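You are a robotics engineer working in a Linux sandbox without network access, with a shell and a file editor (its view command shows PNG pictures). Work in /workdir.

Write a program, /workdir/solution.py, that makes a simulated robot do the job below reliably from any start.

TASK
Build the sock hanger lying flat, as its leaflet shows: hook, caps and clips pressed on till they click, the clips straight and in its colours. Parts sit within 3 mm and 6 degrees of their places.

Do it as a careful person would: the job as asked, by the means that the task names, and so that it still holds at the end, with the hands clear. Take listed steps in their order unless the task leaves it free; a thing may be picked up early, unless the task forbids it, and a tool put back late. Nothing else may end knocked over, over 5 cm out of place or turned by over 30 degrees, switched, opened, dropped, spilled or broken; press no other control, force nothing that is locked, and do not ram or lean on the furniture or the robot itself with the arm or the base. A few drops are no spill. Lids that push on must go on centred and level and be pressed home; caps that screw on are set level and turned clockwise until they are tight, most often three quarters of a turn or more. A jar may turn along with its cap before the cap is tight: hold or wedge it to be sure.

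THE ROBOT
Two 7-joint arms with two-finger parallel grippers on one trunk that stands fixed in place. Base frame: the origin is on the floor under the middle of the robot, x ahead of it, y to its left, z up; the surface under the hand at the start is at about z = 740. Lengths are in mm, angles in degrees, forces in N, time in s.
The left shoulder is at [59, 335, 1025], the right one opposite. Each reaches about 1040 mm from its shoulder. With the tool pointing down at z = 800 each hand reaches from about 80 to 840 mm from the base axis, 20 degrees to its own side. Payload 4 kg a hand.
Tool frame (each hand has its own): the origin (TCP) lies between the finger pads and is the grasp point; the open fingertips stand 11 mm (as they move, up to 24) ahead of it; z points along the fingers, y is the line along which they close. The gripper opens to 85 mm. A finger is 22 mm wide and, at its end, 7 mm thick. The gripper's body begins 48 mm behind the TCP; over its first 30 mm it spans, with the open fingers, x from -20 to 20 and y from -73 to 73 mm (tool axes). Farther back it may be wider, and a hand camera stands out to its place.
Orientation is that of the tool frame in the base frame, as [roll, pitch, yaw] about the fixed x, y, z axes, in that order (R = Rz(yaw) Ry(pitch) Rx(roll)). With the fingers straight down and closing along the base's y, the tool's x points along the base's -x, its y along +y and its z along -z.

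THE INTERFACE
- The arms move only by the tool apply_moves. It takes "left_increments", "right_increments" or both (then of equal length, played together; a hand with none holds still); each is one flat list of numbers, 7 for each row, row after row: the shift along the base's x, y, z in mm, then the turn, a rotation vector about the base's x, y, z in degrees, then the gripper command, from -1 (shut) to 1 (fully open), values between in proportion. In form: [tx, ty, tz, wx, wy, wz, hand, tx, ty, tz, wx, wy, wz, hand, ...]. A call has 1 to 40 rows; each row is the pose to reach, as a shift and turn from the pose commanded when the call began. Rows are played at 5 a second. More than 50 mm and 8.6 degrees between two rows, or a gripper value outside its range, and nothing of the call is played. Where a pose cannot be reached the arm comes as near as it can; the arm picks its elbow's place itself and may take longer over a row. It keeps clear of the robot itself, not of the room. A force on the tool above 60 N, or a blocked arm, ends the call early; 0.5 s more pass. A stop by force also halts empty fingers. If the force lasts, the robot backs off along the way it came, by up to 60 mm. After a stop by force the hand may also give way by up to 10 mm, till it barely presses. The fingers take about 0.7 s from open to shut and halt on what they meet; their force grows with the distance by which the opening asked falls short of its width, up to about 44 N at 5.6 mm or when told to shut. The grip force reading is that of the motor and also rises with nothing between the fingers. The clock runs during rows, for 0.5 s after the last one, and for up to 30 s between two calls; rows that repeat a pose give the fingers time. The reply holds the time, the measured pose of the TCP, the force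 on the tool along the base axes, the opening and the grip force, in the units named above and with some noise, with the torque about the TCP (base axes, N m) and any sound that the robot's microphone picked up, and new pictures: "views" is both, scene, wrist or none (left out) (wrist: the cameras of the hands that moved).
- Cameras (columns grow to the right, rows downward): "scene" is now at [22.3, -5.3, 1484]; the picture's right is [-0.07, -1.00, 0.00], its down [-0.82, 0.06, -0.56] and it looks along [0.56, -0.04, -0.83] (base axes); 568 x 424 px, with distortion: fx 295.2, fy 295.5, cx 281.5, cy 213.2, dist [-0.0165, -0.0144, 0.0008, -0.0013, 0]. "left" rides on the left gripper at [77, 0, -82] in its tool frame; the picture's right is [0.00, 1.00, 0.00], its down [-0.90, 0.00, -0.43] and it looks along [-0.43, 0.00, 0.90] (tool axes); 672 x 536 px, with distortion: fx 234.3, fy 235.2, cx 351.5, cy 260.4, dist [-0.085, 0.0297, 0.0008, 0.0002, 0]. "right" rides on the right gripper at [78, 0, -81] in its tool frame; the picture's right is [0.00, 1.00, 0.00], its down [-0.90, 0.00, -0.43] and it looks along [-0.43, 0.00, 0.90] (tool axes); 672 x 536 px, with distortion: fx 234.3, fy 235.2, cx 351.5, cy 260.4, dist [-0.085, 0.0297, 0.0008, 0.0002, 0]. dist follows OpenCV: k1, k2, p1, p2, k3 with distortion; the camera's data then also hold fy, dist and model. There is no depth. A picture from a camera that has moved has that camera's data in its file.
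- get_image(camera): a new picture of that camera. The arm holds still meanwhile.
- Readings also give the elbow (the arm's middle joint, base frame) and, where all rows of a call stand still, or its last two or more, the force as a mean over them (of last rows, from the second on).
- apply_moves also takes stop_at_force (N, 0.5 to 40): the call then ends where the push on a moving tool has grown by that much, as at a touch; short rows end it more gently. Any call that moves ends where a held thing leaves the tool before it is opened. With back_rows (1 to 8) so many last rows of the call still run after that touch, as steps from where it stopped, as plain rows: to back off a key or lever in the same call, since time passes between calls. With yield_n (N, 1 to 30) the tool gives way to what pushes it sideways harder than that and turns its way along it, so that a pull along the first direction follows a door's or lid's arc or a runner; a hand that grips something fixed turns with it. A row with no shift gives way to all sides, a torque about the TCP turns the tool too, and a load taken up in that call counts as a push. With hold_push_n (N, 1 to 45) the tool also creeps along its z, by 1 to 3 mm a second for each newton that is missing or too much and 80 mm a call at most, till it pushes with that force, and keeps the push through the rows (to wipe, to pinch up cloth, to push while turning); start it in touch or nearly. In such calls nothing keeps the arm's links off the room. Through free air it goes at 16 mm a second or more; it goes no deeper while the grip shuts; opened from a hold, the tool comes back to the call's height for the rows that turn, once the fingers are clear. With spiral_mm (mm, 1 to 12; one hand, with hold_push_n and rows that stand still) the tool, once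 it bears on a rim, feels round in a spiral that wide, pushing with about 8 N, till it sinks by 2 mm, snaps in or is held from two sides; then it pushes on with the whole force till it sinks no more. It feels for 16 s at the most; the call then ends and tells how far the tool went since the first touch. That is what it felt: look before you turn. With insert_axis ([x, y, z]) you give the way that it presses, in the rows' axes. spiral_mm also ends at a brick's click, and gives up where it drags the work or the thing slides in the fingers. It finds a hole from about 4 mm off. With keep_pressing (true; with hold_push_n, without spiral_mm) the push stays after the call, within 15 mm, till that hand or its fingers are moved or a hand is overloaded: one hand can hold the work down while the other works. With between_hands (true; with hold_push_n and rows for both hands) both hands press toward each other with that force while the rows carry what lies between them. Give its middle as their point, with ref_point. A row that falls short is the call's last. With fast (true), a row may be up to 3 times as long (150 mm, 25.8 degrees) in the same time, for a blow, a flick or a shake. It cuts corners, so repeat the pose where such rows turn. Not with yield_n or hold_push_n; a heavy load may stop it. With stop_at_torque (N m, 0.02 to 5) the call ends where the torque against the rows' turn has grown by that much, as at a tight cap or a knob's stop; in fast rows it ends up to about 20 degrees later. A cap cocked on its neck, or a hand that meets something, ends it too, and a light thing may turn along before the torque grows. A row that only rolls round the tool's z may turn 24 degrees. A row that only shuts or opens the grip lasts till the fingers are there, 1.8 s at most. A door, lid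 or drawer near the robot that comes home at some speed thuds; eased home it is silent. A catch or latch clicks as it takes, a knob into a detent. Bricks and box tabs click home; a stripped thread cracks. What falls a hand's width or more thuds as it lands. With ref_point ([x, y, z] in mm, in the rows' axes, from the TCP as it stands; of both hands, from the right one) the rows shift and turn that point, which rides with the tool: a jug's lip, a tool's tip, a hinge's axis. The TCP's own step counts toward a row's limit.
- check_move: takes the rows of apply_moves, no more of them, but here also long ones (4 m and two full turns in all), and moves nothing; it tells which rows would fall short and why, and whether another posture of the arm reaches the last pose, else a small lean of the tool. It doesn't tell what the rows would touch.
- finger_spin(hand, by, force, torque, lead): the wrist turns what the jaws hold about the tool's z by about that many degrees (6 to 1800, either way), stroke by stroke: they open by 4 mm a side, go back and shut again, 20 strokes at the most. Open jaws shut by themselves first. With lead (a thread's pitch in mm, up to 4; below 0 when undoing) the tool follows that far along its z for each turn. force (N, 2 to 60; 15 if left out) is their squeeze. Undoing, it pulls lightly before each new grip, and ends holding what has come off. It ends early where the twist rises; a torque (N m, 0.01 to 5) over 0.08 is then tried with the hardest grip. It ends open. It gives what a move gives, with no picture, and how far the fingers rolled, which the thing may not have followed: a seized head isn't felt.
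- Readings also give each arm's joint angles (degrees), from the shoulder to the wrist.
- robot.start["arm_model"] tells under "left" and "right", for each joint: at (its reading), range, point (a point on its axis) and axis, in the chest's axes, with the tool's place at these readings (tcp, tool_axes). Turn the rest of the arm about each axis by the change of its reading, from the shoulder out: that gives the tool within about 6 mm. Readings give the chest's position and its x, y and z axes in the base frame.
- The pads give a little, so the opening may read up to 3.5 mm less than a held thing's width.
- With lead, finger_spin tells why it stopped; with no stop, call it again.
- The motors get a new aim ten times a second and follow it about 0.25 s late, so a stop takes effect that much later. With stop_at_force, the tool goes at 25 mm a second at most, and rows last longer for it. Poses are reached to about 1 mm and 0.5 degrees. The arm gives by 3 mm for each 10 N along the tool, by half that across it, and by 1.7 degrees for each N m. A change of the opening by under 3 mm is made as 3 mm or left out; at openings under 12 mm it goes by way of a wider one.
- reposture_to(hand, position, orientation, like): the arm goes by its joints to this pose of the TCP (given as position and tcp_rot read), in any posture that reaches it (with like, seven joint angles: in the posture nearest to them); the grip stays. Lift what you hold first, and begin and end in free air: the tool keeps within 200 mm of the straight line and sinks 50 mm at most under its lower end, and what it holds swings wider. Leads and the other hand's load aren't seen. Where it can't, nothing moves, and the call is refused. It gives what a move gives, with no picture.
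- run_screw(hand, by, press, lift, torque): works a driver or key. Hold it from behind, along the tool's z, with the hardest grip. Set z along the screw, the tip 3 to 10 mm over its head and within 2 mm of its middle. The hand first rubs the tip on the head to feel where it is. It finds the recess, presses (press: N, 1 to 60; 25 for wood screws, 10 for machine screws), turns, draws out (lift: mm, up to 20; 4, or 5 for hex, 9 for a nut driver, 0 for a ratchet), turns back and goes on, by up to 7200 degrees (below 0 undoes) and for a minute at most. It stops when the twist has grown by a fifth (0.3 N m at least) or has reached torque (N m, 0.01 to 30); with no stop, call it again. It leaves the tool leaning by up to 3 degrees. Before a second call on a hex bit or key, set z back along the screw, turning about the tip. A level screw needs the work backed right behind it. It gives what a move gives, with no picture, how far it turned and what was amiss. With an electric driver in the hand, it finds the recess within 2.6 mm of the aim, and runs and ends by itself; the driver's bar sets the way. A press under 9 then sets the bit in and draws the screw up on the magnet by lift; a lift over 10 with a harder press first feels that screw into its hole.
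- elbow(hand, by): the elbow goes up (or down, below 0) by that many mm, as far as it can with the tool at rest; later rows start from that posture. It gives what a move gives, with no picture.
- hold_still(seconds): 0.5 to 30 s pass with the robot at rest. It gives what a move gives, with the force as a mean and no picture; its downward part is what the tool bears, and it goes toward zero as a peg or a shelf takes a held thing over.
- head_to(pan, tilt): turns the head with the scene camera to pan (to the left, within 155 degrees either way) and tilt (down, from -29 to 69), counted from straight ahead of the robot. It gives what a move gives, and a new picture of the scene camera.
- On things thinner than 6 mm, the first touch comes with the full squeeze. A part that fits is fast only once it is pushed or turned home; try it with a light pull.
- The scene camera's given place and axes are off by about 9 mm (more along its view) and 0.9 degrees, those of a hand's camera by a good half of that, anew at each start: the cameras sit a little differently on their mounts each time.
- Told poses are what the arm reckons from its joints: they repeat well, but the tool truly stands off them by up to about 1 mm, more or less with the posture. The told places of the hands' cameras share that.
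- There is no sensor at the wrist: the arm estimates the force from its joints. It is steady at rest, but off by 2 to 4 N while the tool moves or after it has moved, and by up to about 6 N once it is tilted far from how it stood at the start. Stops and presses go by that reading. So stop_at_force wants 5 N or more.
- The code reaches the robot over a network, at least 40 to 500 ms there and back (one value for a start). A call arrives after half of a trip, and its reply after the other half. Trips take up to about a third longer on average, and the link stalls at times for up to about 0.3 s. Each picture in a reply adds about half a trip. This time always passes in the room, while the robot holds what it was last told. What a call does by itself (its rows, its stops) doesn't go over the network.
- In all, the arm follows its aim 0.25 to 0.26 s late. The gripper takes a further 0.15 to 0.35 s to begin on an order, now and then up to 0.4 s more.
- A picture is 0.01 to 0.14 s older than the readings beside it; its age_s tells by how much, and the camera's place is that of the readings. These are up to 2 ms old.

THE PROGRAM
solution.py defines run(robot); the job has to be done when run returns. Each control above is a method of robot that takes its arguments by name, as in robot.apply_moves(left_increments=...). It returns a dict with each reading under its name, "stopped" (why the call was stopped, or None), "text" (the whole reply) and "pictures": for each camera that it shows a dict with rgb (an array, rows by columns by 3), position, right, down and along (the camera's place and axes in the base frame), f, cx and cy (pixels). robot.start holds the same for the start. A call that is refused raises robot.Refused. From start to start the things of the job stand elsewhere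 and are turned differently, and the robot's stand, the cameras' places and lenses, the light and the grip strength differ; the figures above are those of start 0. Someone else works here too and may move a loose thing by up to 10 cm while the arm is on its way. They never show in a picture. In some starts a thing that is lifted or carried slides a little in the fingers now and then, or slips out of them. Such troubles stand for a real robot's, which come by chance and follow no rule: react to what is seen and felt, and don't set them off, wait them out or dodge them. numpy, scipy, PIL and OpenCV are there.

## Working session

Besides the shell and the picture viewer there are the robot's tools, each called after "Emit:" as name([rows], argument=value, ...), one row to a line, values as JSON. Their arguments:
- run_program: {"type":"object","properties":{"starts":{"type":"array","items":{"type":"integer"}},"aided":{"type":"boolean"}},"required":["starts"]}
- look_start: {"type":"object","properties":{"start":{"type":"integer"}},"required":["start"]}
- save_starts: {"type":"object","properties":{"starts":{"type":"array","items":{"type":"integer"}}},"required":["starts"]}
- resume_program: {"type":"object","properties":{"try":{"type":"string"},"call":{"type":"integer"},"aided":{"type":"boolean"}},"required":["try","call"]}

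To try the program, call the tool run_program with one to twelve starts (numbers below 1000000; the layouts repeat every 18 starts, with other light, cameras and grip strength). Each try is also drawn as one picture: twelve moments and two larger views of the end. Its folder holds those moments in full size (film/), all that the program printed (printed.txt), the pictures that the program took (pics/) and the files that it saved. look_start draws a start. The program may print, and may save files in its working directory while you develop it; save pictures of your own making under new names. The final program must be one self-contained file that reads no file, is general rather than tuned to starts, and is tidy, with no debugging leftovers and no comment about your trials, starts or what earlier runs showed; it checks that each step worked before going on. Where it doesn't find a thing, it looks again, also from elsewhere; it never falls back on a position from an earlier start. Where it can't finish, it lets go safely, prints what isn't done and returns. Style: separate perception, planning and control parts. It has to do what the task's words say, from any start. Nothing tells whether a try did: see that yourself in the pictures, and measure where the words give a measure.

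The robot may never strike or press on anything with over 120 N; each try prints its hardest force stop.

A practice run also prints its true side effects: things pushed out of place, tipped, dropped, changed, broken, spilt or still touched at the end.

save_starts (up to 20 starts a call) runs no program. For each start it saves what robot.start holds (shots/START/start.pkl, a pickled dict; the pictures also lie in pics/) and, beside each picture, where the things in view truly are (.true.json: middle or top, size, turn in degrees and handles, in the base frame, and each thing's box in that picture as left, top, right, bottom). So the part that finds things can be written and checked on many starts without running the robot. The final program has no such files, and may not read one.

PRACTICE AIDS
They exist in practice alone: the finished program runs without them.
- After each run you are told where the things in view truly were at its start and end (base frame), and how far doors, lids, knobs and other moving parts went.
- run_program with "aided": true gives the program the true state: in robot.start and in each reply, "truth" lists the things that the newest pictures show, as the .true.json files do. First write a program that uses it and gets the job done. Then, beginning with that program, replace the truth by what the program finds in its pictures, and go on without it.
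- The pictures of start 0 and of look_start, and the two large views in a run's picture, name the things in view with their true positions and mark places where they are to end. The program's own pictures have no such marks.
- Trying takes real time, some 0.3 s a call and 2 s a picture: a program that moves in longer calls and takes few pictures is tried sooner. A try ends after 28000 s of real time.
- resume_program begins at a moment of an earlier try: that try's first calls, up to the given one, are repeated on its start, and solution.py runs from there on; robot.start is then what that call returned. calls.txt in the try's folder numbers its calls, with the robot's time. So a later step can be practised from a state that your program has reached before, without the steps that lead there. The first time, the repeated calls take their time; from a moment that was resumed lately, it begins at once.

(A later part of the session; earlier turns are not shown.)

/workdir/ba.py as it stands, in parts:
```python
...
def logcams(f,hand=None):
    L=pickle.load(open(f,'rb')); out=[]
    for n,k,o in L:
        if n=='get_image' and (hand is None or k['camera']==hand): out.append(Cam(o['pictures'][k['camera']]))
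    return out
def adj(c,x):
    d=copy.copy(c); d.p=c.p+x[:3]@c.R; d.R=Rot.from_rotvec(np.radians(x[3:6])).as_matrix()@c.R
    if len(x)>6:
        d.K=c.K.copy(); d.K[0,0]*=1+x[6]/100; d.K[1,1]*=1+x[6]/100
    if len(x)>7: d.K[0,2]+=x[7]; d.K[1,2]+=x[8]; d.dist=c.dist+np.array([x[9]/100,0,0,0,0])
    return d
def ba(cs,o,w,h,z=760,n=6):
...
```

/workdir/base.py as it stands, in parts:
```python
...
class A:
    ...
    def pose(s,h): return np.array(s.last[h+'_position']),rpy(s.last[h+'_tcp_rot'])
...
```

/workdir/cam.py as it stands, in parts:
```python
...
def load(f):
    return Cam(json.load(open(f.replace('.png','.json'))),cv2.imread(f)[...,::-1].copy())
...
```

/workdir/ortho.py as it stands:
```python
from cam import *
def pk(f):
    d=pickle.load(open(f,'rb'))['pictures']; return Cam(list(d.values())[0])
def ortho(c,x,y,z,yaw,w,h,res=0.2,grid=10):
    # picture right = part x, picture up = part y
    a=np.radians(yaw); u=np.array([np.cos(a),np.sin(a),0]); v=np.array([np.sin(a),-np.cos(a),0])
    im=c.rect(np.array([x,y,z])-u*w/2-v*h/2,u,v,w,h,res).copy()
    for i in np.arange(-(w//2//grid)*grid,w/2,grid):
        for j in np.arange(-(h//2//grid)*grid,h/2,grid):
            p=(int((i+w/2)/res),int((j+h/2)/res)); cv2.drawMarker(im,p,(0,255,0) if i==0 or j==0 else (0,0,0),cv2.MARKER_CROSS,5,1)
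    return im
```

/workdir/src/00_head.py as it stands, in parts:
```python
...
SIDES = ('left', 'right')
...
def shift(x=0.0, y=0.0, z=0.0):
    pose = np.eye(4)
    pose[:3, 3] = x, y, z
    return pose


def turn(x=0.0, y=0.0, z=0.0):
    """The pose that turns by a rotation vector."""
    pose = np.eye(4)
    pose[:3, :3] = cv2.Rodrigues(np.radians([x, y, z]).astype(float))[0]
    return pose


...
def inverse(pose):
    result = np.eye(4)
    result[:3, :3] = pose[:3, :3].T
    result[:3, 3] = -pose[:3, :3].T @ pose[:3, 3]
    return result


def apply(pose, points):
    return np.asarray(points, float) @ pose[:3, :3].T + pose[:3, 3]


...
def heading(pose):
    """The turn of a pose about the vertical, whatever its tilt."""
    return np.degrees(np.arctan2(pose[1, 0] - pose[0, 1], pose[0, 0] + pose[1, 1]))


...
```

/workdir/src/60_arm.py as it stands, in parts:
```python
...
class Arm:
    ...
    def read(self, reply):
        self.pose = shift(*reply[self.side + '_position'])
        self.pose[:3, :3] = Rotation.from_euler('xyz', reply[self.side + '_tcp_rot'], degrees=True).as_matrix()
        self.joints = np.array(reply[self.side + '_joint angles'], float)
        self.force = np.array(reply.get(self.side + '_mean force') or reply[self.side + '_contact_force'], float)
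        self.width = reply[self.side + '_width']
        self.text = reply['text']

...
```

View /workdir/v/a.png

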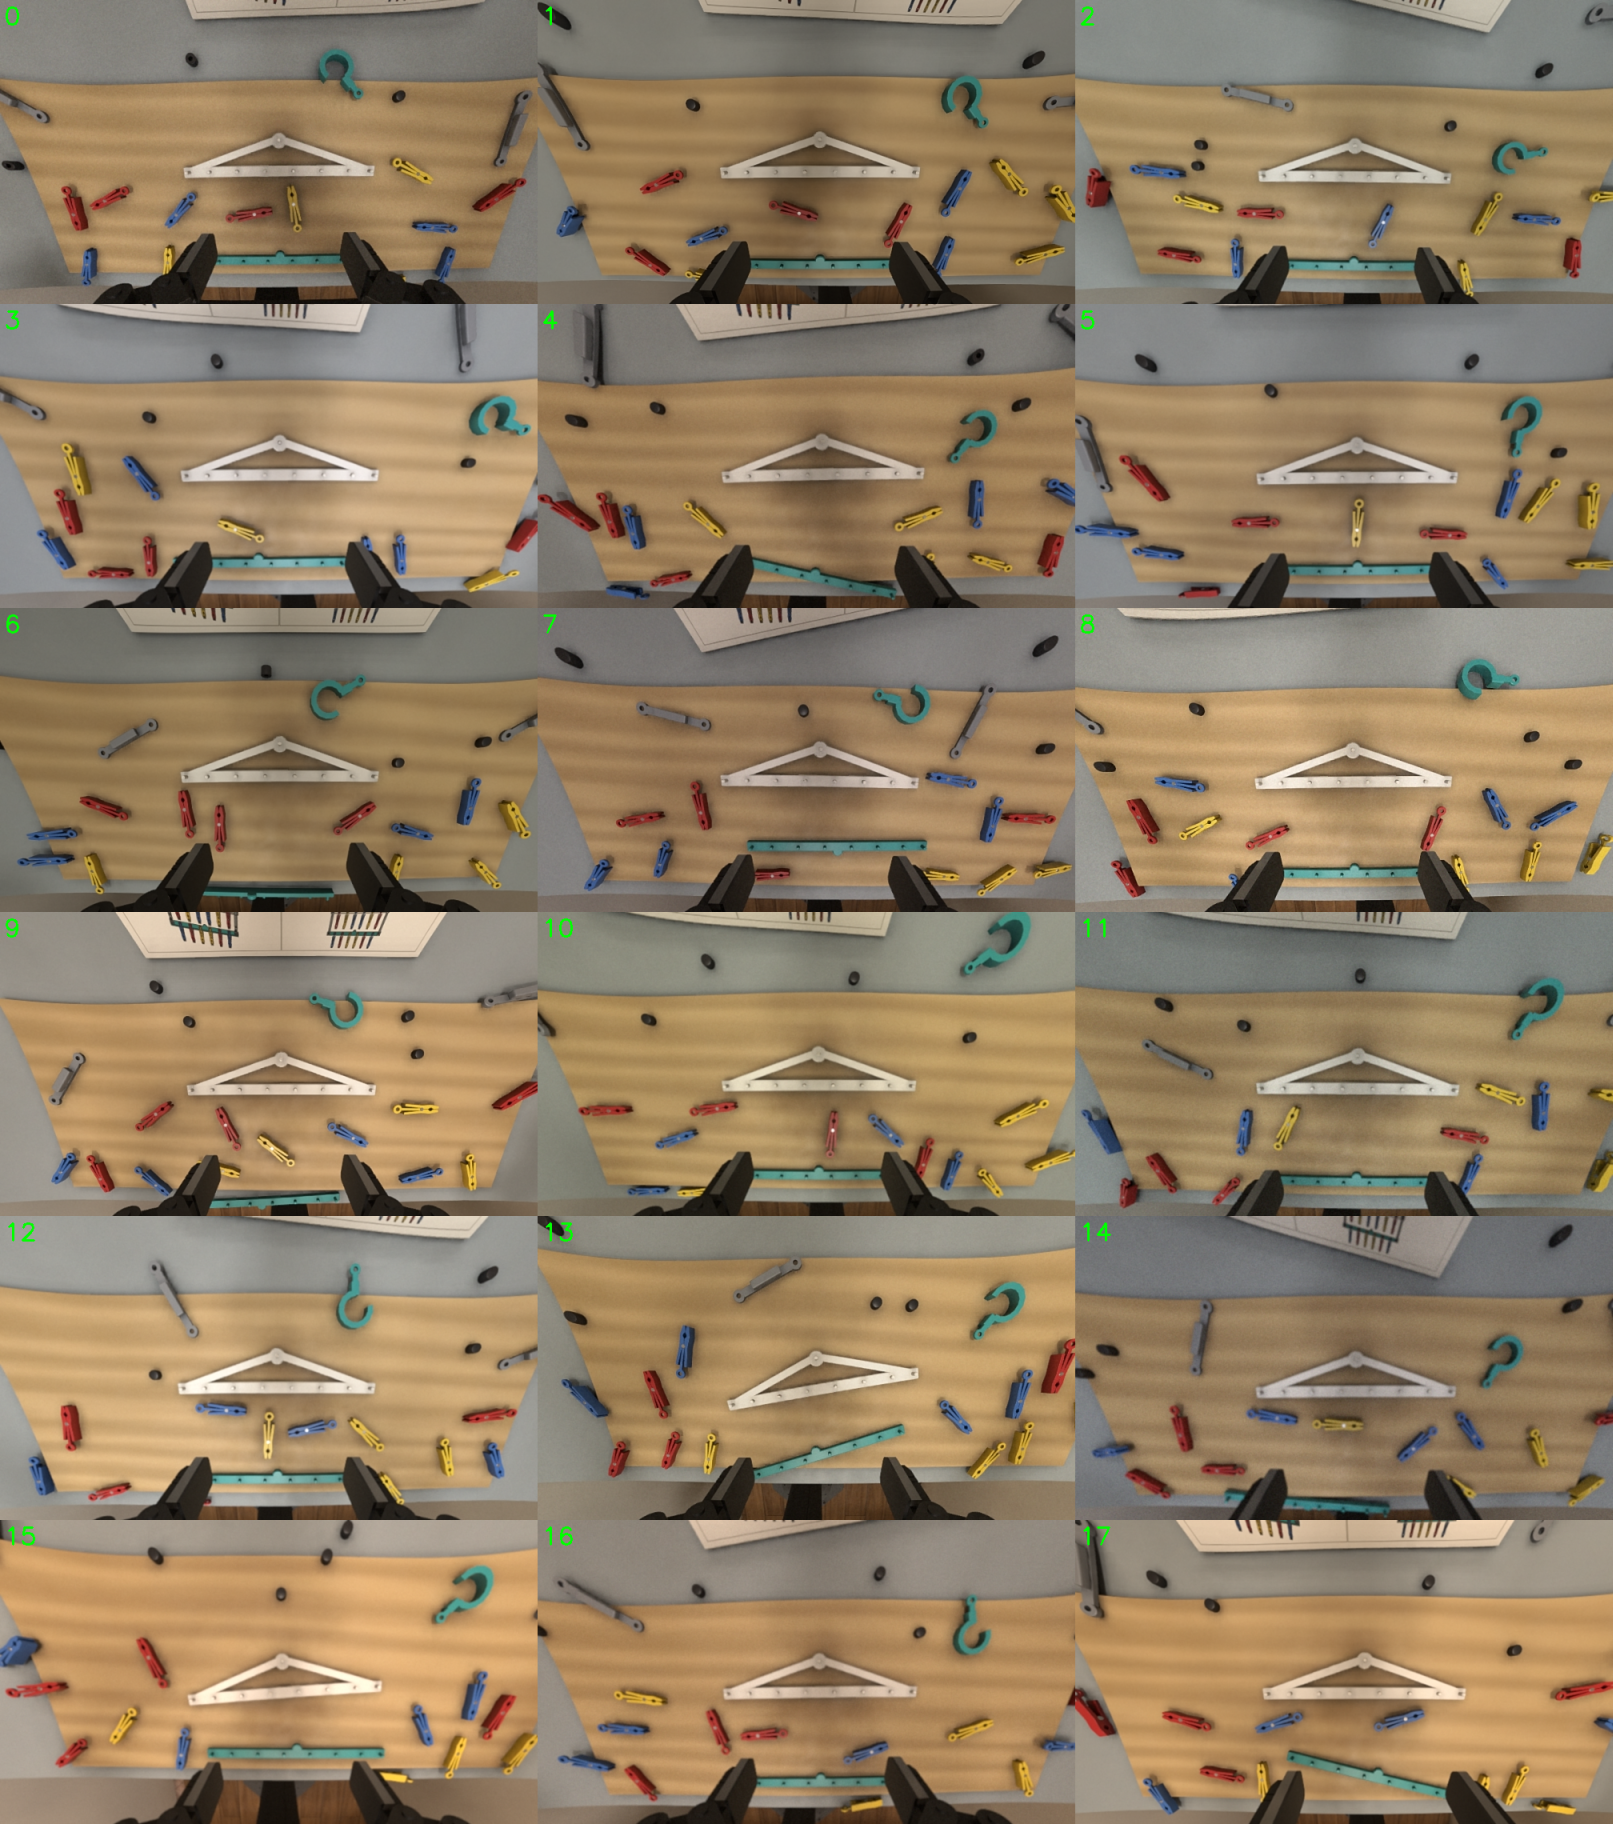

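```bash
cd /workdir; cat > src/20_view.py <<'E'


# ======================================================================================
# Perception: pictures
# ======================================================================================

class View:
    """A hand camera's picture and the lens that took it."""

    def __init__(self, picture, tool, width, mount):
        self.rgb, self.tool, self.width = np.asarray(picture['rgb']), tool, width
        axes = np.array([picture['right'], picture['down'], picture['along']], float).T
        self.told = shift(*picture['position'])
        self.told[:3, :3] = Rotation.from_matrix(axes).as_matrix()
        self.pose = self.told @ mount
        self.lens = np.array([[picture['f'], 0, picture['cx']],
                              [0, picture.get('fy', picture['f']), picture['cy']], [0, 0, 1]], float)
        self.distortion = np.array(picture.get('dist', np.zeros(5)), float)

    def pixels(self, points, pose=None):
        """Where points appear in the picture; far outside it if they are behind the camera."""
        local = apply(inverse(self.pose if pose is None else pose), points)
        x, y = np.moveaxis(local[..., :2] / np.maximum(local[..., 2:], 1.0), -1, 0)
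        k1, k2, p1, p2, k3 = self.distortion
        square = np.minimum(x * x + y * y, 4.0)
        radial = 1 + square * (k1 + square * (k2 + square * k3))
        bent = np.stack([x * radial + 2 * p1 * x * y + p2 * (square + 2 * x * x),
                         y * radial + 2 * p2 * x * y + p1 * (square + 2 * y * y)], -1)
        return np.clip(bent * np.diag(self.lens)[:2] + self.lens[:2, 2], -3000, 3000)

    def on_level(self, pixels, z):
        """The points at height z that are seen at these pixels."""
        plane = cv2.undistortPointsIter(np.array(pixels, float).reshape(-1, 1, 2), self.lens, self.distortion,
                                        None, None, (3, 30, 1e-6)).reshape(-1, 2)
        rays = np.c_[plane, np.ones(len(plane))] @ self.pose[:3, :3].T
        return self.pose[:3, 3] + rays * (z - self.pose[2, 3]) / np.minimum(rays[:, 2:], -0.05)
E
cat > dev.py <<'E'
import pickle,glob,time,sys
for _f in sorted(glob.glob('/workdir/src/*.py')): exec(compile(open(_f).read(),_f,'exec'))
np.set_printoptions(suppress=True,precision=2,linewidth=200)
def data(s): return pickle.load(open(f'/workdir/data/{s}.pkl','rb'))
def save(n,im): cv2.imwrite('/workdir/v/'+n,np.ascontiguousarray(im[...,::-1]))
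def grid(ims,n):
    h=max(i.shape[0] for i in ims); w=max(i.shape[1] for i in ims)
    ims=[np.pad(i,((0,h-i.shape[0]),(0,w-i.shape[1]),(0,0))) for i in ims]; ims+=[ims[0]*0]*(-len(ims)%n)
    return np.vstack([np.hstack(ims[i:i+n]) for i in range(0,len(ims),n)])
def label(im,t,y=14): return cv2.putText(np.ascontiguousarray(im),str(t),(2,y),0,.45,(0,255,0),1)
def nominal(D):
    F=np.array([t for t in D['things'] if 'frame' in t['name']][0]['centre'])
    fx,y0=515+50*round((F[0]-515)/50),-15+50*round((F[1]+15)/50)
    if abs(F[0]-548)<2: fx=615
    return fx-65,y0
E
python3 - <<'E'
from dev import *
for s in (0,3,6,10,14,15):
    D=data(s); bx,y0=nominal(D)
    X,Y=np.meshgrid(np.arange(-150,150,5)+bx,np.arange(-420,420,5)+y0); B=np.stack([X,Y,X*0+749],-1).reshape(-1,3)
    for side in SIDES:
        out=[]
        for p in D['pics']:
            if p['side']!=side: continue
            v=View(p,p['tool'],85,np.eye(4)); uv=v.pixels(B).astype(int); ok=(uv[:,0]>0)&(uv[:,0]<672)&(uv[:,1]>0)&(uv[:,1]<280)
            if ok.sum()<100: continue
            c=v.rgb[uv[ok,1],uv[ok,0]].astype(float)+1
            out.append([np.median(c[:,1]),np.median(np.log(c[:,0]/c[:,1])),np.median(np.log(c[:,2]/c[:,1])),np.percentile(c[:,0],95)])
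        out=np.array(out); print(s,side,out.min(0),np.median(out,0),out.max(0))
E
```

```text
0 left [100.     0.24  -0.37 173.65] [134.     0.25  -0.36 198.45] [145.     0.28  -0.34 229.  ]
0 right [116.     0.2   -0.36 159.6 ] [138.     0.21  -0.35 204.  ] [151.     0.21  -0.33 243.  ]
3 left [ 92.5    0.17  -0.36 138.  ] [152.     0.18  -0.29 217.65] [180.     0.24  -0.26 256.  ]
3 right [140.     0.18  -0.31 196.  ] [151.     0.19  -0.3  210.  ] [166.     0.2   -0.27 249.  ]
6 left [135.     0.21  -0.42 202.  ] [150.     0.22  -0.41 211.25] [169.     0.23  -0.38 253.  ]
6 right [ 82.     0.18  -0.45 138.  ] [124.     0.2   -0.38 179.  ] [142.     0.25  -0.36 200.  ]
10 left [139.     0.18  -0.4  197.  ] [148.     0.19  -0.38 211.  ] [159.     0.2   -0.36 236.  ]
10 right [129.     0.18  -0.43 182.9 ] [145.     0.19  -0.41 198.5 ] [165.     0.21  -0.39 233.  ]
14 left [130.     0.18  -0.32 181.  ] [136.5    0.19  -0.31 192.47] [153.     0.2   -0.29 227.  ]
14 right [109.     0.17  -0.3  153.  ] [119.5    0.18  -0.29 173.  ] [140.     0.2   -0.26 192.  ]
15 left [129.     0.25  -0.41 195.  ] [148.5    0.26  -0.4  218.  ] [157.     0.27  -0.37 242.7 ]
15 right [108.     0.2   -0.39 168.9 ] [160.     0.2   -0.37 227.  ] [180.     0.23  -0.36 252.1 ]
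```

```bash
cd /workdir; python3 - <<'E'
from dev import *
H=np.zeros((2,400,500)); C=np.zeros((2,400,500,3))
for s in range(18):
    D=data(s); bx,y0=nominal(D)
    X,Y=np.meshgrid(np.arange(-150,150,5)+bx,np.arange(-420,420,5)+y0); B=np.stack([X,Y,X*0+749],-1).reshape(-1,3)
    for side in SIDES:
        p=[p for p in D['pics'] if p['side']==side and p['tag']=='cal'][1]
        v=View(p,p['tool'],85,np.eye(4)); uv=v.pixels(B).astype(int); ok=(uv[:,0]>0)&(uv[:,0]<672)&(uv[:,1]>0)&(uv[:,1]<280)
        c=v.rgb[uv[ok,1],uv[ok,0]].astype(float)+8
        wb=np.array([np.median(np.log(c[:,0]/c[:,1]))-.2,0,np.median(np.log(c[:,2]/c[:,1]))+.35])
        for p in D['pics']:
            if p['side']!=side or not isinstance(p['tag'],tuple): continue
            im=cv2.GaussianBlur(p['rgb'][:280].astype(np.float32),(0,0),1); g=cv2.morphologyEx(im,cv2.MORPH_GRADIENT,np.ones((3,3))).max(2)
            c=im[g<14]; l=np.log(c+8)-wb; a=l[:,0]-l[:,1]; b=l[:,2]-l[:,1]
            i=np.clip((a*160+220).astype(int),0,499); j=np.clip((150-b*160).astype(int),0,399); k=(c.max(1)<70).astype(int)
            np.add.at(H,(k,j,i),1); np.add.at(C,(k,j,i),c)
ims=[]
for k in (0,1):
    m=C[k]/(H[k][...,None]+1e-9); m=m/(m.max(2,keepdims=True)+1e-9)*255*np.clip(np.log10(H[k]+1)/3,0,1)[...,None]
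    m=cv2.resize(m.astype(np.uint8),None,fx=2,fy=2,interpolation=0)
    for a in np.arange(-1.2,1.7,.2): cv2.line(m,(int((a*160+220)*2),0),(int((a*160+220)*2),800),(50,50,50)); cv2.putText(m,'%.1f'%a,(int((a*160+220)*2),790),0,.4,(255,255,255))
    for b in np.arange(-1.4,.9,.2): cv2.line(m,(0,int((150-b*160)*2)),(1000,int((150-b*160)*2)),(50,50,50)); cv2.putText(m,'%.1f'%b,(0,int((150-b*160)*2)),0,.4,(255,255,255))
    ims.append(m)
save('a.png',np.hstack(ims))
E
```

```text
(no output)
```

View /workdir/v/a.png

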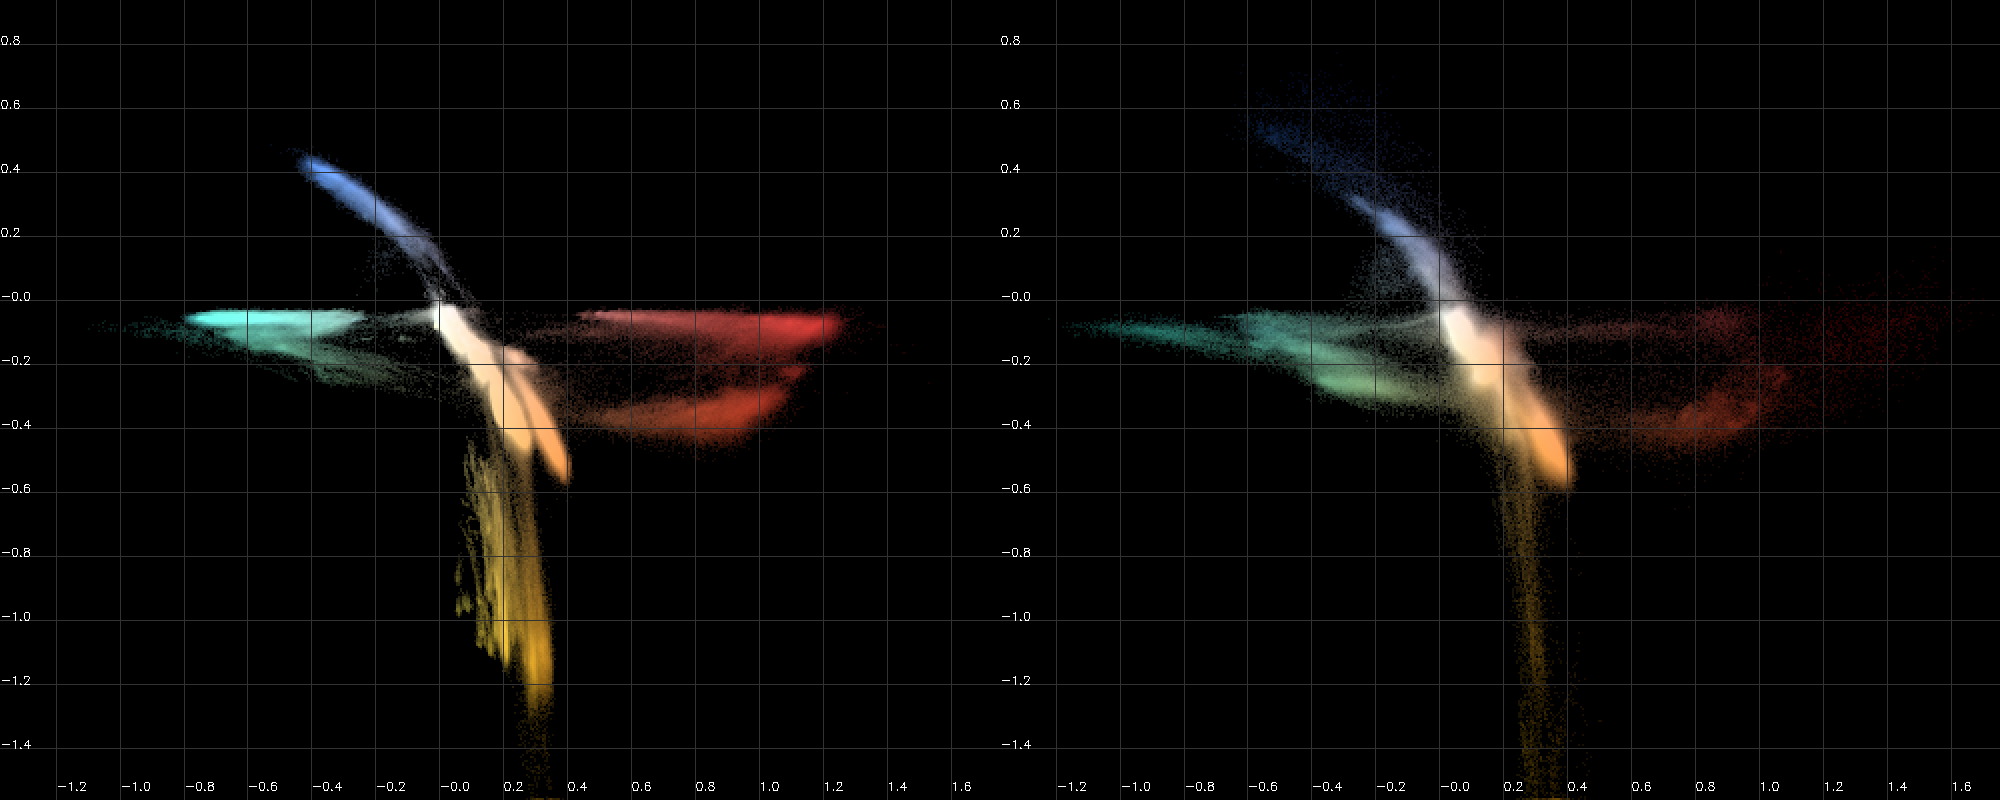

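```bash
cd /workdir; python3 - <<'E'
from dev import *
ims=[]
for s in range(18):
    D=data(s)
    for p in D['pics']:
        if isinstance(p['tag'],tuple) and 'link' in p['tag'][1]['name']:
            t=p['tag'][1]
            if t['centre'][2]<754.5 or s<2:
                v=View(p,p['tool'],85,np.eye(4)); u,w=v.pixels(t['centre']).astype(int)
                ims.append(label(cv2.resize(p['rgb'][max(w-125,0):w+105,u-50:u+50],None,fx=2,fy=2,interpolation=cv2.INTER_CUBIC),f"{s} z{t['centre'][2]} t{t['tilt']}"))
save('a.png',grid(ims[:16],8)); print(len(ims))
E
```

```text
16
```

View /workdir/v/a.png

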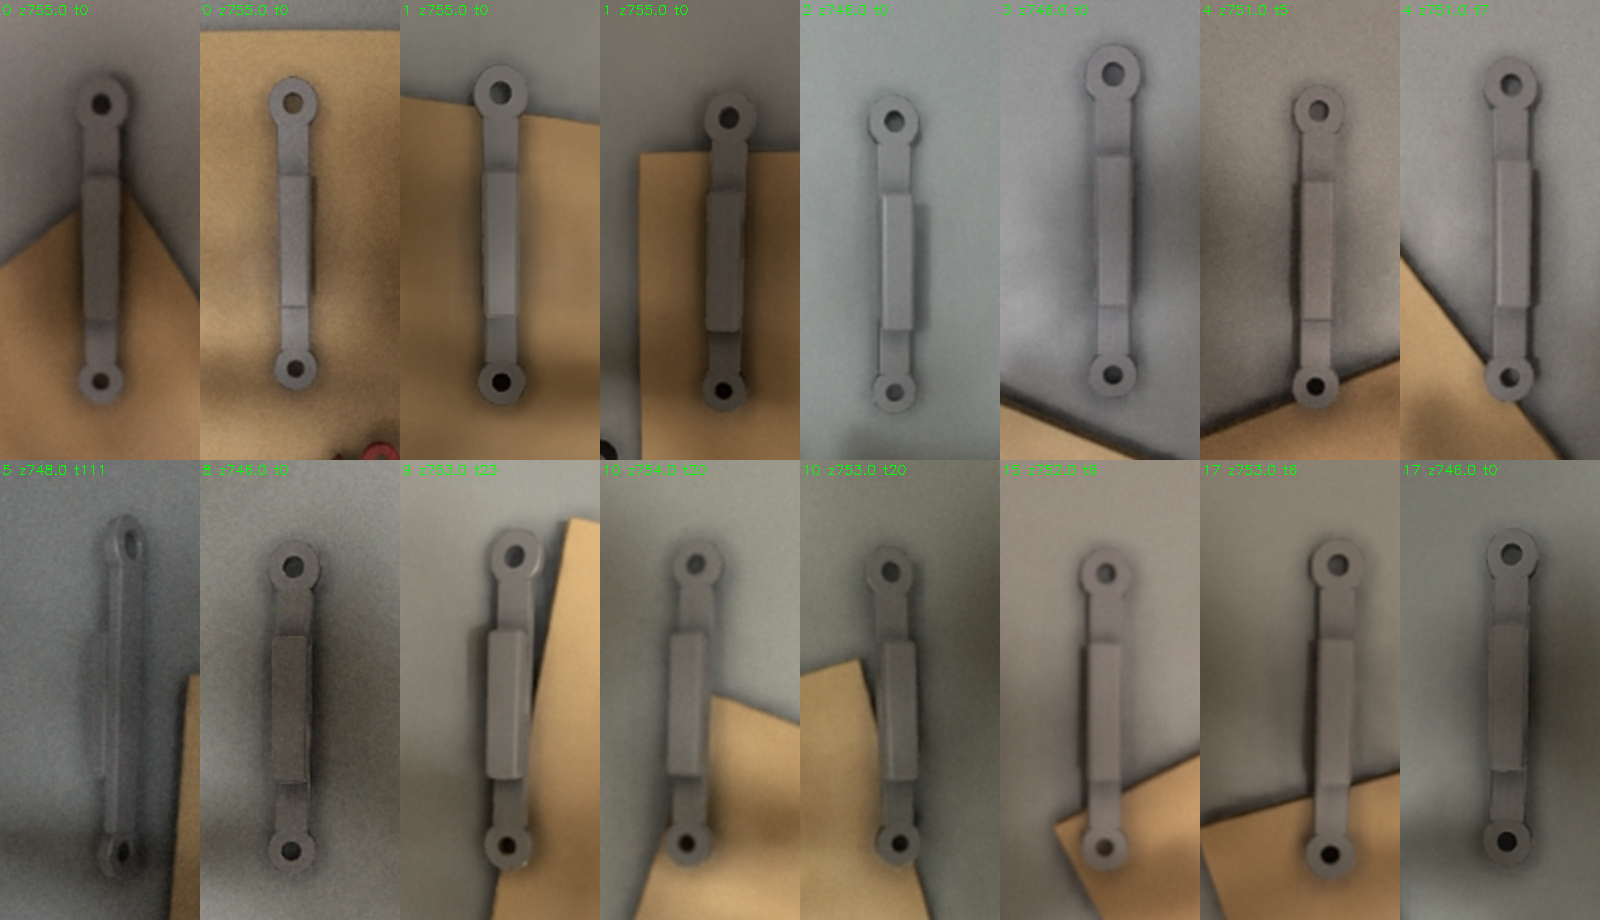

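```bash
cd /workdir; python3 - <<'E'
from dev import *
ims=[];ims2=[]
for s in range(18):
    D=data(s); n=0
    for p in D['pics']:
        if not isinstance(p['tag'],tuple): continue
        t=p['tag'][1]
        v=View(p,p['tool'],85,np.eye(4)); u,w=v.pixels(t['centre']).astype(int)
        if 'cap' in t['name'] and (t['tilt'] or n<1):
            n+=not t['tilt']
            c=p['rgb'][w-30:w+30,u-30:u+30]; c=(255*(c/255.)**.6).astype(np.uint8)
            ims.append(label(cv2.resize(c,None,fx=3,fy=3,interpolation=cv2.INTER_CUBIC),f"{s} z{t['centre'][2]} t{t['tilt']}"))
        elif t['tilt']>=10 and 'link' not in t['name'] and 'bar' not in t['name']:
            ims2.append(label(cv2.resize(p['rgb'][w-85:w+85,u-45:u+45],None,fx=2,fy=2,interpolation=cv2.INTER_CUBIC),f"{s} z{t['centre'][2]} t{t['tilt']}"))
save('a.png',np.vstack([grid(ims,9),grid(ims2[:18],9)])); print(len(ims),len(ims2))
E
```

```text
23 18
```

View /workdir/v/a.png

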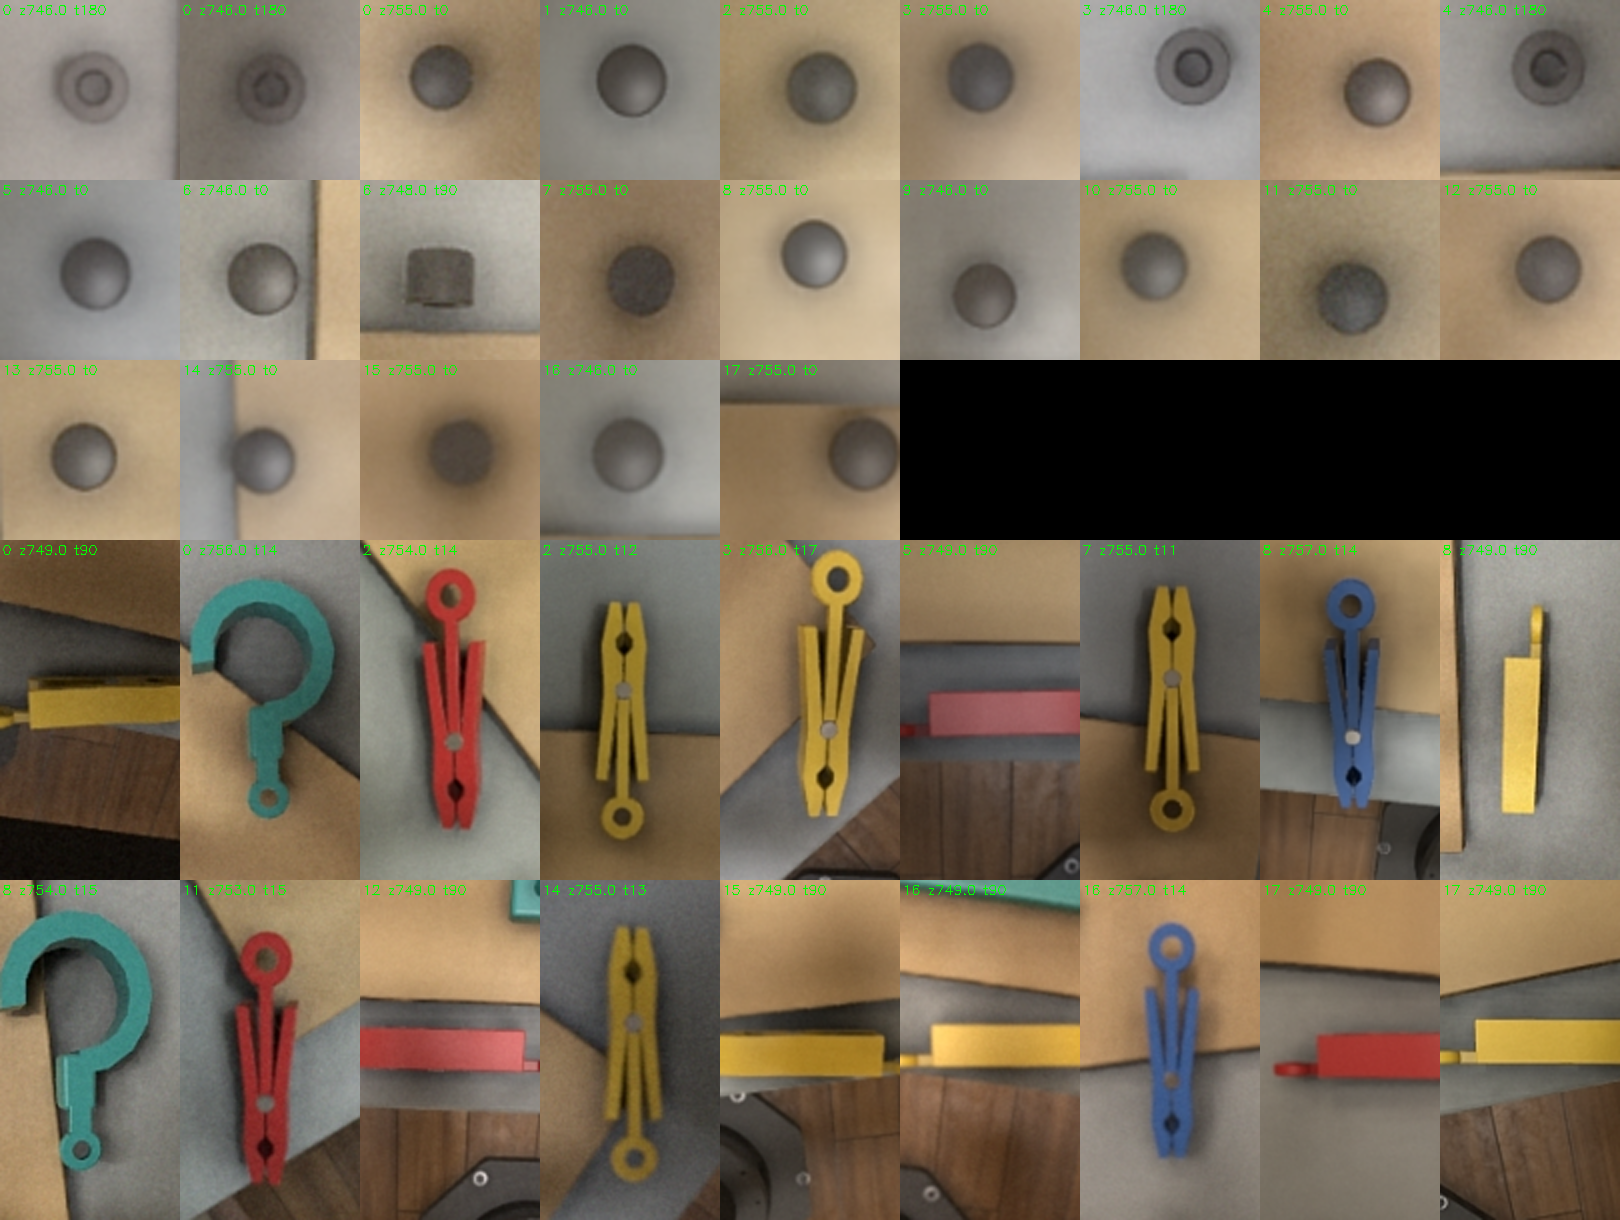

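```bash
cd /workdir; python3 - <<'E'
from dev import *
import ba as B, ortho as O
xl,xr=pickle.load(open('cal0.pkl','rb'))
cs=B.logcams('runs/009_start0/log.pkl','right')[-3:]
# hook tilted 14 deg in start 0; use a flat hook from the data set instead, calibrated by BA
ims=[]
for s in (11,15):
    D=data(s)
    cs=[O.Cam(p) for p in D['pics'] if p['side']=='right' and p['tag']=='cal']; cs=[cs[1],cs[0]]+cs[2:]
    F=[t for t in D['things'] if 'frame' in t['name']][0]
    x=B.ba(cs,[F['centre'][0]+110,F['centre'][1]+250],500,280)
    p=[p for p in D['pics'] if isinstance(p['tag'],tuple) and 'hook' in p['tag'][1]['name']][0]; t=p['tag'][1]
    ims.append(O.ortho(B.adj(O.Cam(p),x),*t['centre'][:2],763,t['yaw'],70,100,0.125,5))
    fr=O.ortho(B.adj(cs[-1],x),*F['centre'][:2],759,F['yaw'],340,90,0.3,10)
save('a.png',np.vstack([grid(ims,2),fr[:,:1120]]))
E
```

```text
8 33 [-0.52 -7.51 -5.   -0.25  0.44 -1.71] 0.09 [758.1 758.6 760.6]
43 193 [-0.68 -6.64 -7.83 -0.25 -0.13  0.54] 0.13 [753.2 762.3 764.7]
42 188 [-0.75 -6.61 -7.88 -0.25 -0.11  0.39] 0.13 [751.2 761.7 764.7]
34 148 [-2.35 -0.66 -3.71  0.34  0.8  -0.72] 0.15 [756.9 759.4 762. ]
29 127 [-2.28 -0.86 -2.87  0.33  0.85 -0.84] 0.15 [756.1 758.9 762.1]
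33 142 [-2.31 -0.82 -2.96  0.33  0.8  -0.7 ] 0.15 [756.5 759.1 762.2]
```

View /workdir/v/a.png

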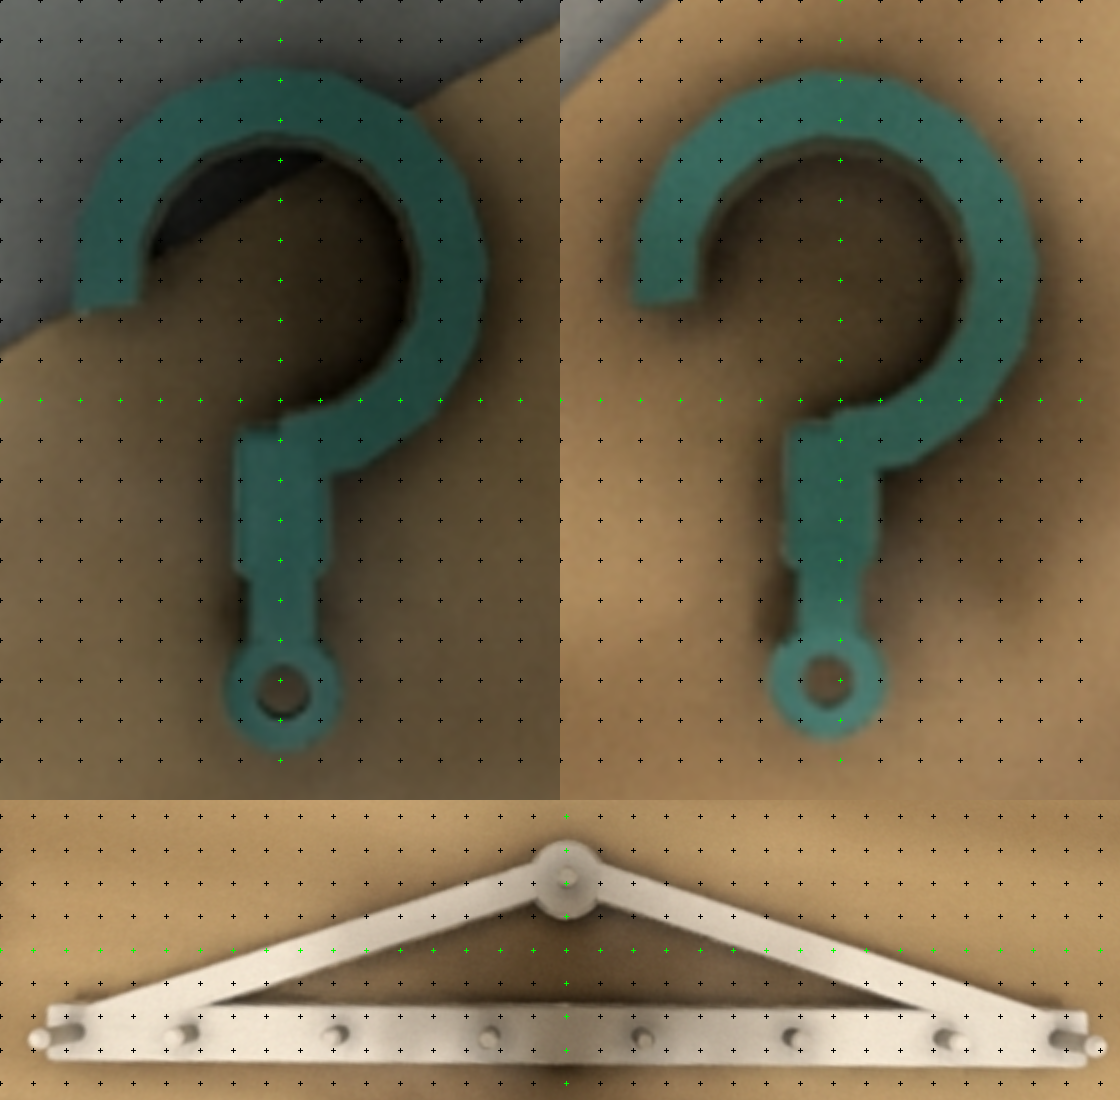

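```bash
cd /workdir; cat > src/10_parts.py <<'E'


# ======================================================================================
# The kit. A part's x points toward the hook's end of the finished hanger, its z up from
# its underside. A shape is a list of convex solids, each given by its corners.
# ======================================================================================

def prism(outline, bottom, top):
    return [np.array([[x, y, z] for z in {bottom, top} for x, y in outline], float)]


def box(x0, x1, y0, y1, bottom, top):
    return prism(list(itertools.product((x0, x1), (y0, y1))), bottom, top)


def arc(x, y, radius, angles):
    return [(x + radius * np.cos(a), y + radius * np.sin(a)) for a in np.radians(angles)]


def disc(x, y, radius, bottom, top):
    return prism(arc(x, y, radius, np.arange(0, 360, 15)), bottom, top)


def ring(x, y, inner, outer, bottom, top, first=0.0, last=360.0):
    angles = np.linspace(first, last, 19)
    return [prism(arc(x, y, inner, pair) + arc(x, y, outer, pair), bottom, top)[0]
            for pair in zip(angles, angles[1:])]


def beam(start, end, width, bottom, top):
    """A straight strip in short lengths, so that it can bend with the lens."""
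    start, end = np.array(start, float), np.array(end, float)
    length = np.linalg.norm(end - start)
    across = np.array([start[1] - end[1], end[0] - start[0]]) * width / 2 / length
    stations = np.linspace(start, end, int(length // 25) + 2)
    return [prism([a - across, a + across, b - across, b + across], bottom, top)[0]
            for a, b in zip(stations, stations[1:])]


def mirrored(shape):
    return shape + [solid * [1, -1, 1] for solid in shape]


RAIL_HEIGHT = 10.0
CLIP_PINS = np.linspace(350, -350, 6) / 3  # along a rail, from left to right
END_PINS = (152.0, -152.0)
SHORT_PIN_TOP, END_PIN_TOP = 18.0, 23.0
APEX = 48.0
RAIL_SPACING = 96.0
CAP_SEAT = 15.0
CLIP_COLOURS = ('red', 'yellow', 'blue')


def rail(bottom):
    return beam((0, -160), (0, 160), 18, bottom, RAIL_HEIGHT)


def triangle(bottom):
    struts = mirrored(beam((0, 150), (APEX, 0), 12, bottom, RAIL_HEIGHT))
    return rail(bottom) + struts + disc(APEX, 0, 12, bottom, RAIL_HEIGHT)


RAIL_PINS = ([disc(0, y, 3, RAIL_HEIGHT, SHORT_PIN_TOP)[0] for y in CLIP_PINS]
             + [disc(0, y, 3, RAIL_HEIGHT, END_PIN_TOP)[0] for y in END_PINS])
FRAME_FACE = triangle(RAIL_HEIGHT)
SHAPES = {
    'frame': triangle(0) + RAIL_PINS + disc(APEX, 0, 3, RAIL_HEIGHT, SHORT_PIN_TOP),
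    'bar': rail(0) + disc(9, 0, 9, 0, RAIL_HEIGHT) + RAIL_PINS,
    'hook': (ring(0, 0, 3.4, 7.5, 10, 14) + box(5, 15, -4, 4, 10, 14) + box(14.5, 33, -6, 6, 0, 14)
             + ring(52, 0, 17.7, 25.8, 0, 14, -180, 100)),
    'link': (ring(48, 0, 3.4, 9, 0, 4.5) + ring(-48, 0, 3.4, 9, 0, 4.5) + beam((-43, 0), (43, 0), 12, 0, 4.5)
             + box(-24, 24, -5.5, 5.5, 4.5, 13)),
    'clip': (ring(0, 0, 3.4, 7.5, 10, 14) + box(-44, -5, -2.2, 2.2, 10, 14)
             + prism([(-75, -5.3), (-75, 5.3), (-60.5, -7.9), (-60.5, 7.9), (-44, -7.2), (-44, 7.2)], 0, 14)
             + prism([(-44, -7.2), (-44, 7.2), (-13, -9.3), (-13, 9.3)], 0, 14)),
    'cap': disc(0, 0, 8, 0, 11),
}
HULLS = {kind: (corners := np.vstack(shape))[ConvexHull(corners).vertices] for kind, shape in SHAPES.items()}
MIDDLES = {'frame': (10, 0, 5), 'bar': (0, 0, 5), 'hook': (44, 0, 7), 'link': (0, 0, 5),
           'clip': (-42, 0, 7), 'cap': (0, 0, 6)}
RESTS = {  # the turns after which a part lies still; the first is the right way up
    'frame': [turn()],
    'bar': [turn(), turn(x=90), turn(x=-90)],
    'hook': [turn(), turn(x=180)],
    'link': [turn(), turn(x=111), turn(x=-111), turn(x=180)],
    'clip': [turn(), turn(x=90), turn(x=-90), turn(x=180)],
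    'cap': [turn(), turn(y=90), turn(x=180)],
}


def lying(kind, rest, x, y, yaw, level):
    """The pose of a part that lies on a level surface with its middle over x, y."""
    pose = turn(z=yaw) @ RESTS[kind][rest] @ shift(*-np.array(MIDDLES[kind], float))
    return shift(x, y, level - apply(pose, HULLS[kind])[:, 2].min()) @ pose


@dataclass(eq=False)
class Part:
    kind: str
    colour: str
    pose: np.ndarray
    rest: int = 0  # which of RESTS it lies in
    level: bool = True  # False where it may lean on the board's edge
    score: float = 0.0
    handled: int = 0

    @property
    def middle(self):
        return apply(self.pose, MIDDLES[self.kind])

    @property
    def yaw(self):
        return heading(self.pose @ inverse(RESTS[self.kind][self.rest]))

    @property
    def name(self):
        return f'{self.colour} {self.kind}'


def finger_reach(width):
    """How far the fingertips stand ahead of the grasp point."""
    return 24 - 57 + np.sqrt(57 ** 2 - (width / 2 - 6) ** 2)


def hand_shape(width):
    """The gripper as its own camera sees it."""
    half, tip = width / 2, finger_reach(width)
    finger = (box(-11, 11, half, half + 7.5, tip - 38, tip)
              + [np.array([[x, y, z] for x in (-12, 12)
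                           for y, z in ((half + 2, tip - 18), (half + 9, tip - 18), (half + 2, tip - 45),
                                        (half + 30, tip - 45), (half + 30, tip - 56))])]
              + [np.array([[x, y, z] for x in (-20, 20)
                           for y, z in ((half, tip - 41), (half + 32, tip - 48), (6, -85), (75, -85))])])
    return mirrored(finger) + box(-20, 20, -40, 40, -85, -47)
E
cat >> src/20_view.py <<'E'

    def silhouette(self, shape, pose, zoom=1, camera=None):
        """A shape's mask, enlarged, and the pixel at its top left corner."""
        corners = self.pixels(apply(pose, np.vstack(shape)), camera)
        size = np.array(self.rgb.shape[1::-1])
        low = np.clip(np.floor(corners.min(0)) - 2, -4, size) if zoom > 1 else np.zeros(2)
        high = np.clip(np.ceil(corners.max(0)) + 3, low + 1, size + 4) if zoom > 1 else size
        mask = np.zeros((zoom * (high - low)).astype(int)[::-1], np.uint8)
        corners = np.round((corners - low) * zoom * 16).astype(np.int32)
        for solid in np.split(corners, np.cumsum([len(solid) for solid in shape])[:-1]):
            cv2.fillConvexPoly(mask, cv2.convexHull(solid), 1, cv2.LINE_8, 4)
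        return mask, low
E
python3 - <<'E'
from dev import *
L=pickle.load(open('runs/005_start0/log.pkl','rb')); xl,xr=pickle.load(open('cal0.pkl','rb'))
M=shift(*xl[:3])@inverse(turn(*xl[3:]))
ims=[];last=L[0][2]
for n,k,o in L:
    if n=='apply_moves': last=o
    if n=='get_image' and k['camera']=='left':
        T=shift(*last['left_position']); T[:3,:3]=Rotation.from_euler('xyz',last['left_tcp_rot'],degrees=True).as_matrix()
        v=View(o['pictures']['left'],T,last['left_width'],M); m,_=v.silhouette(hand_shape(v.width),T)
        im=(255*(v.rgb/255.)**.6).astype(np.uint8); im[cv2.morphologyEx(m,cv2.MORPH_GRADIENT,np.ones((2,2)))>0]=(0,255,0); ims.append(label(im[250:],v.width))
save('a.png',grid(ims[-8:],2))
E
```

```text
(no output)
```

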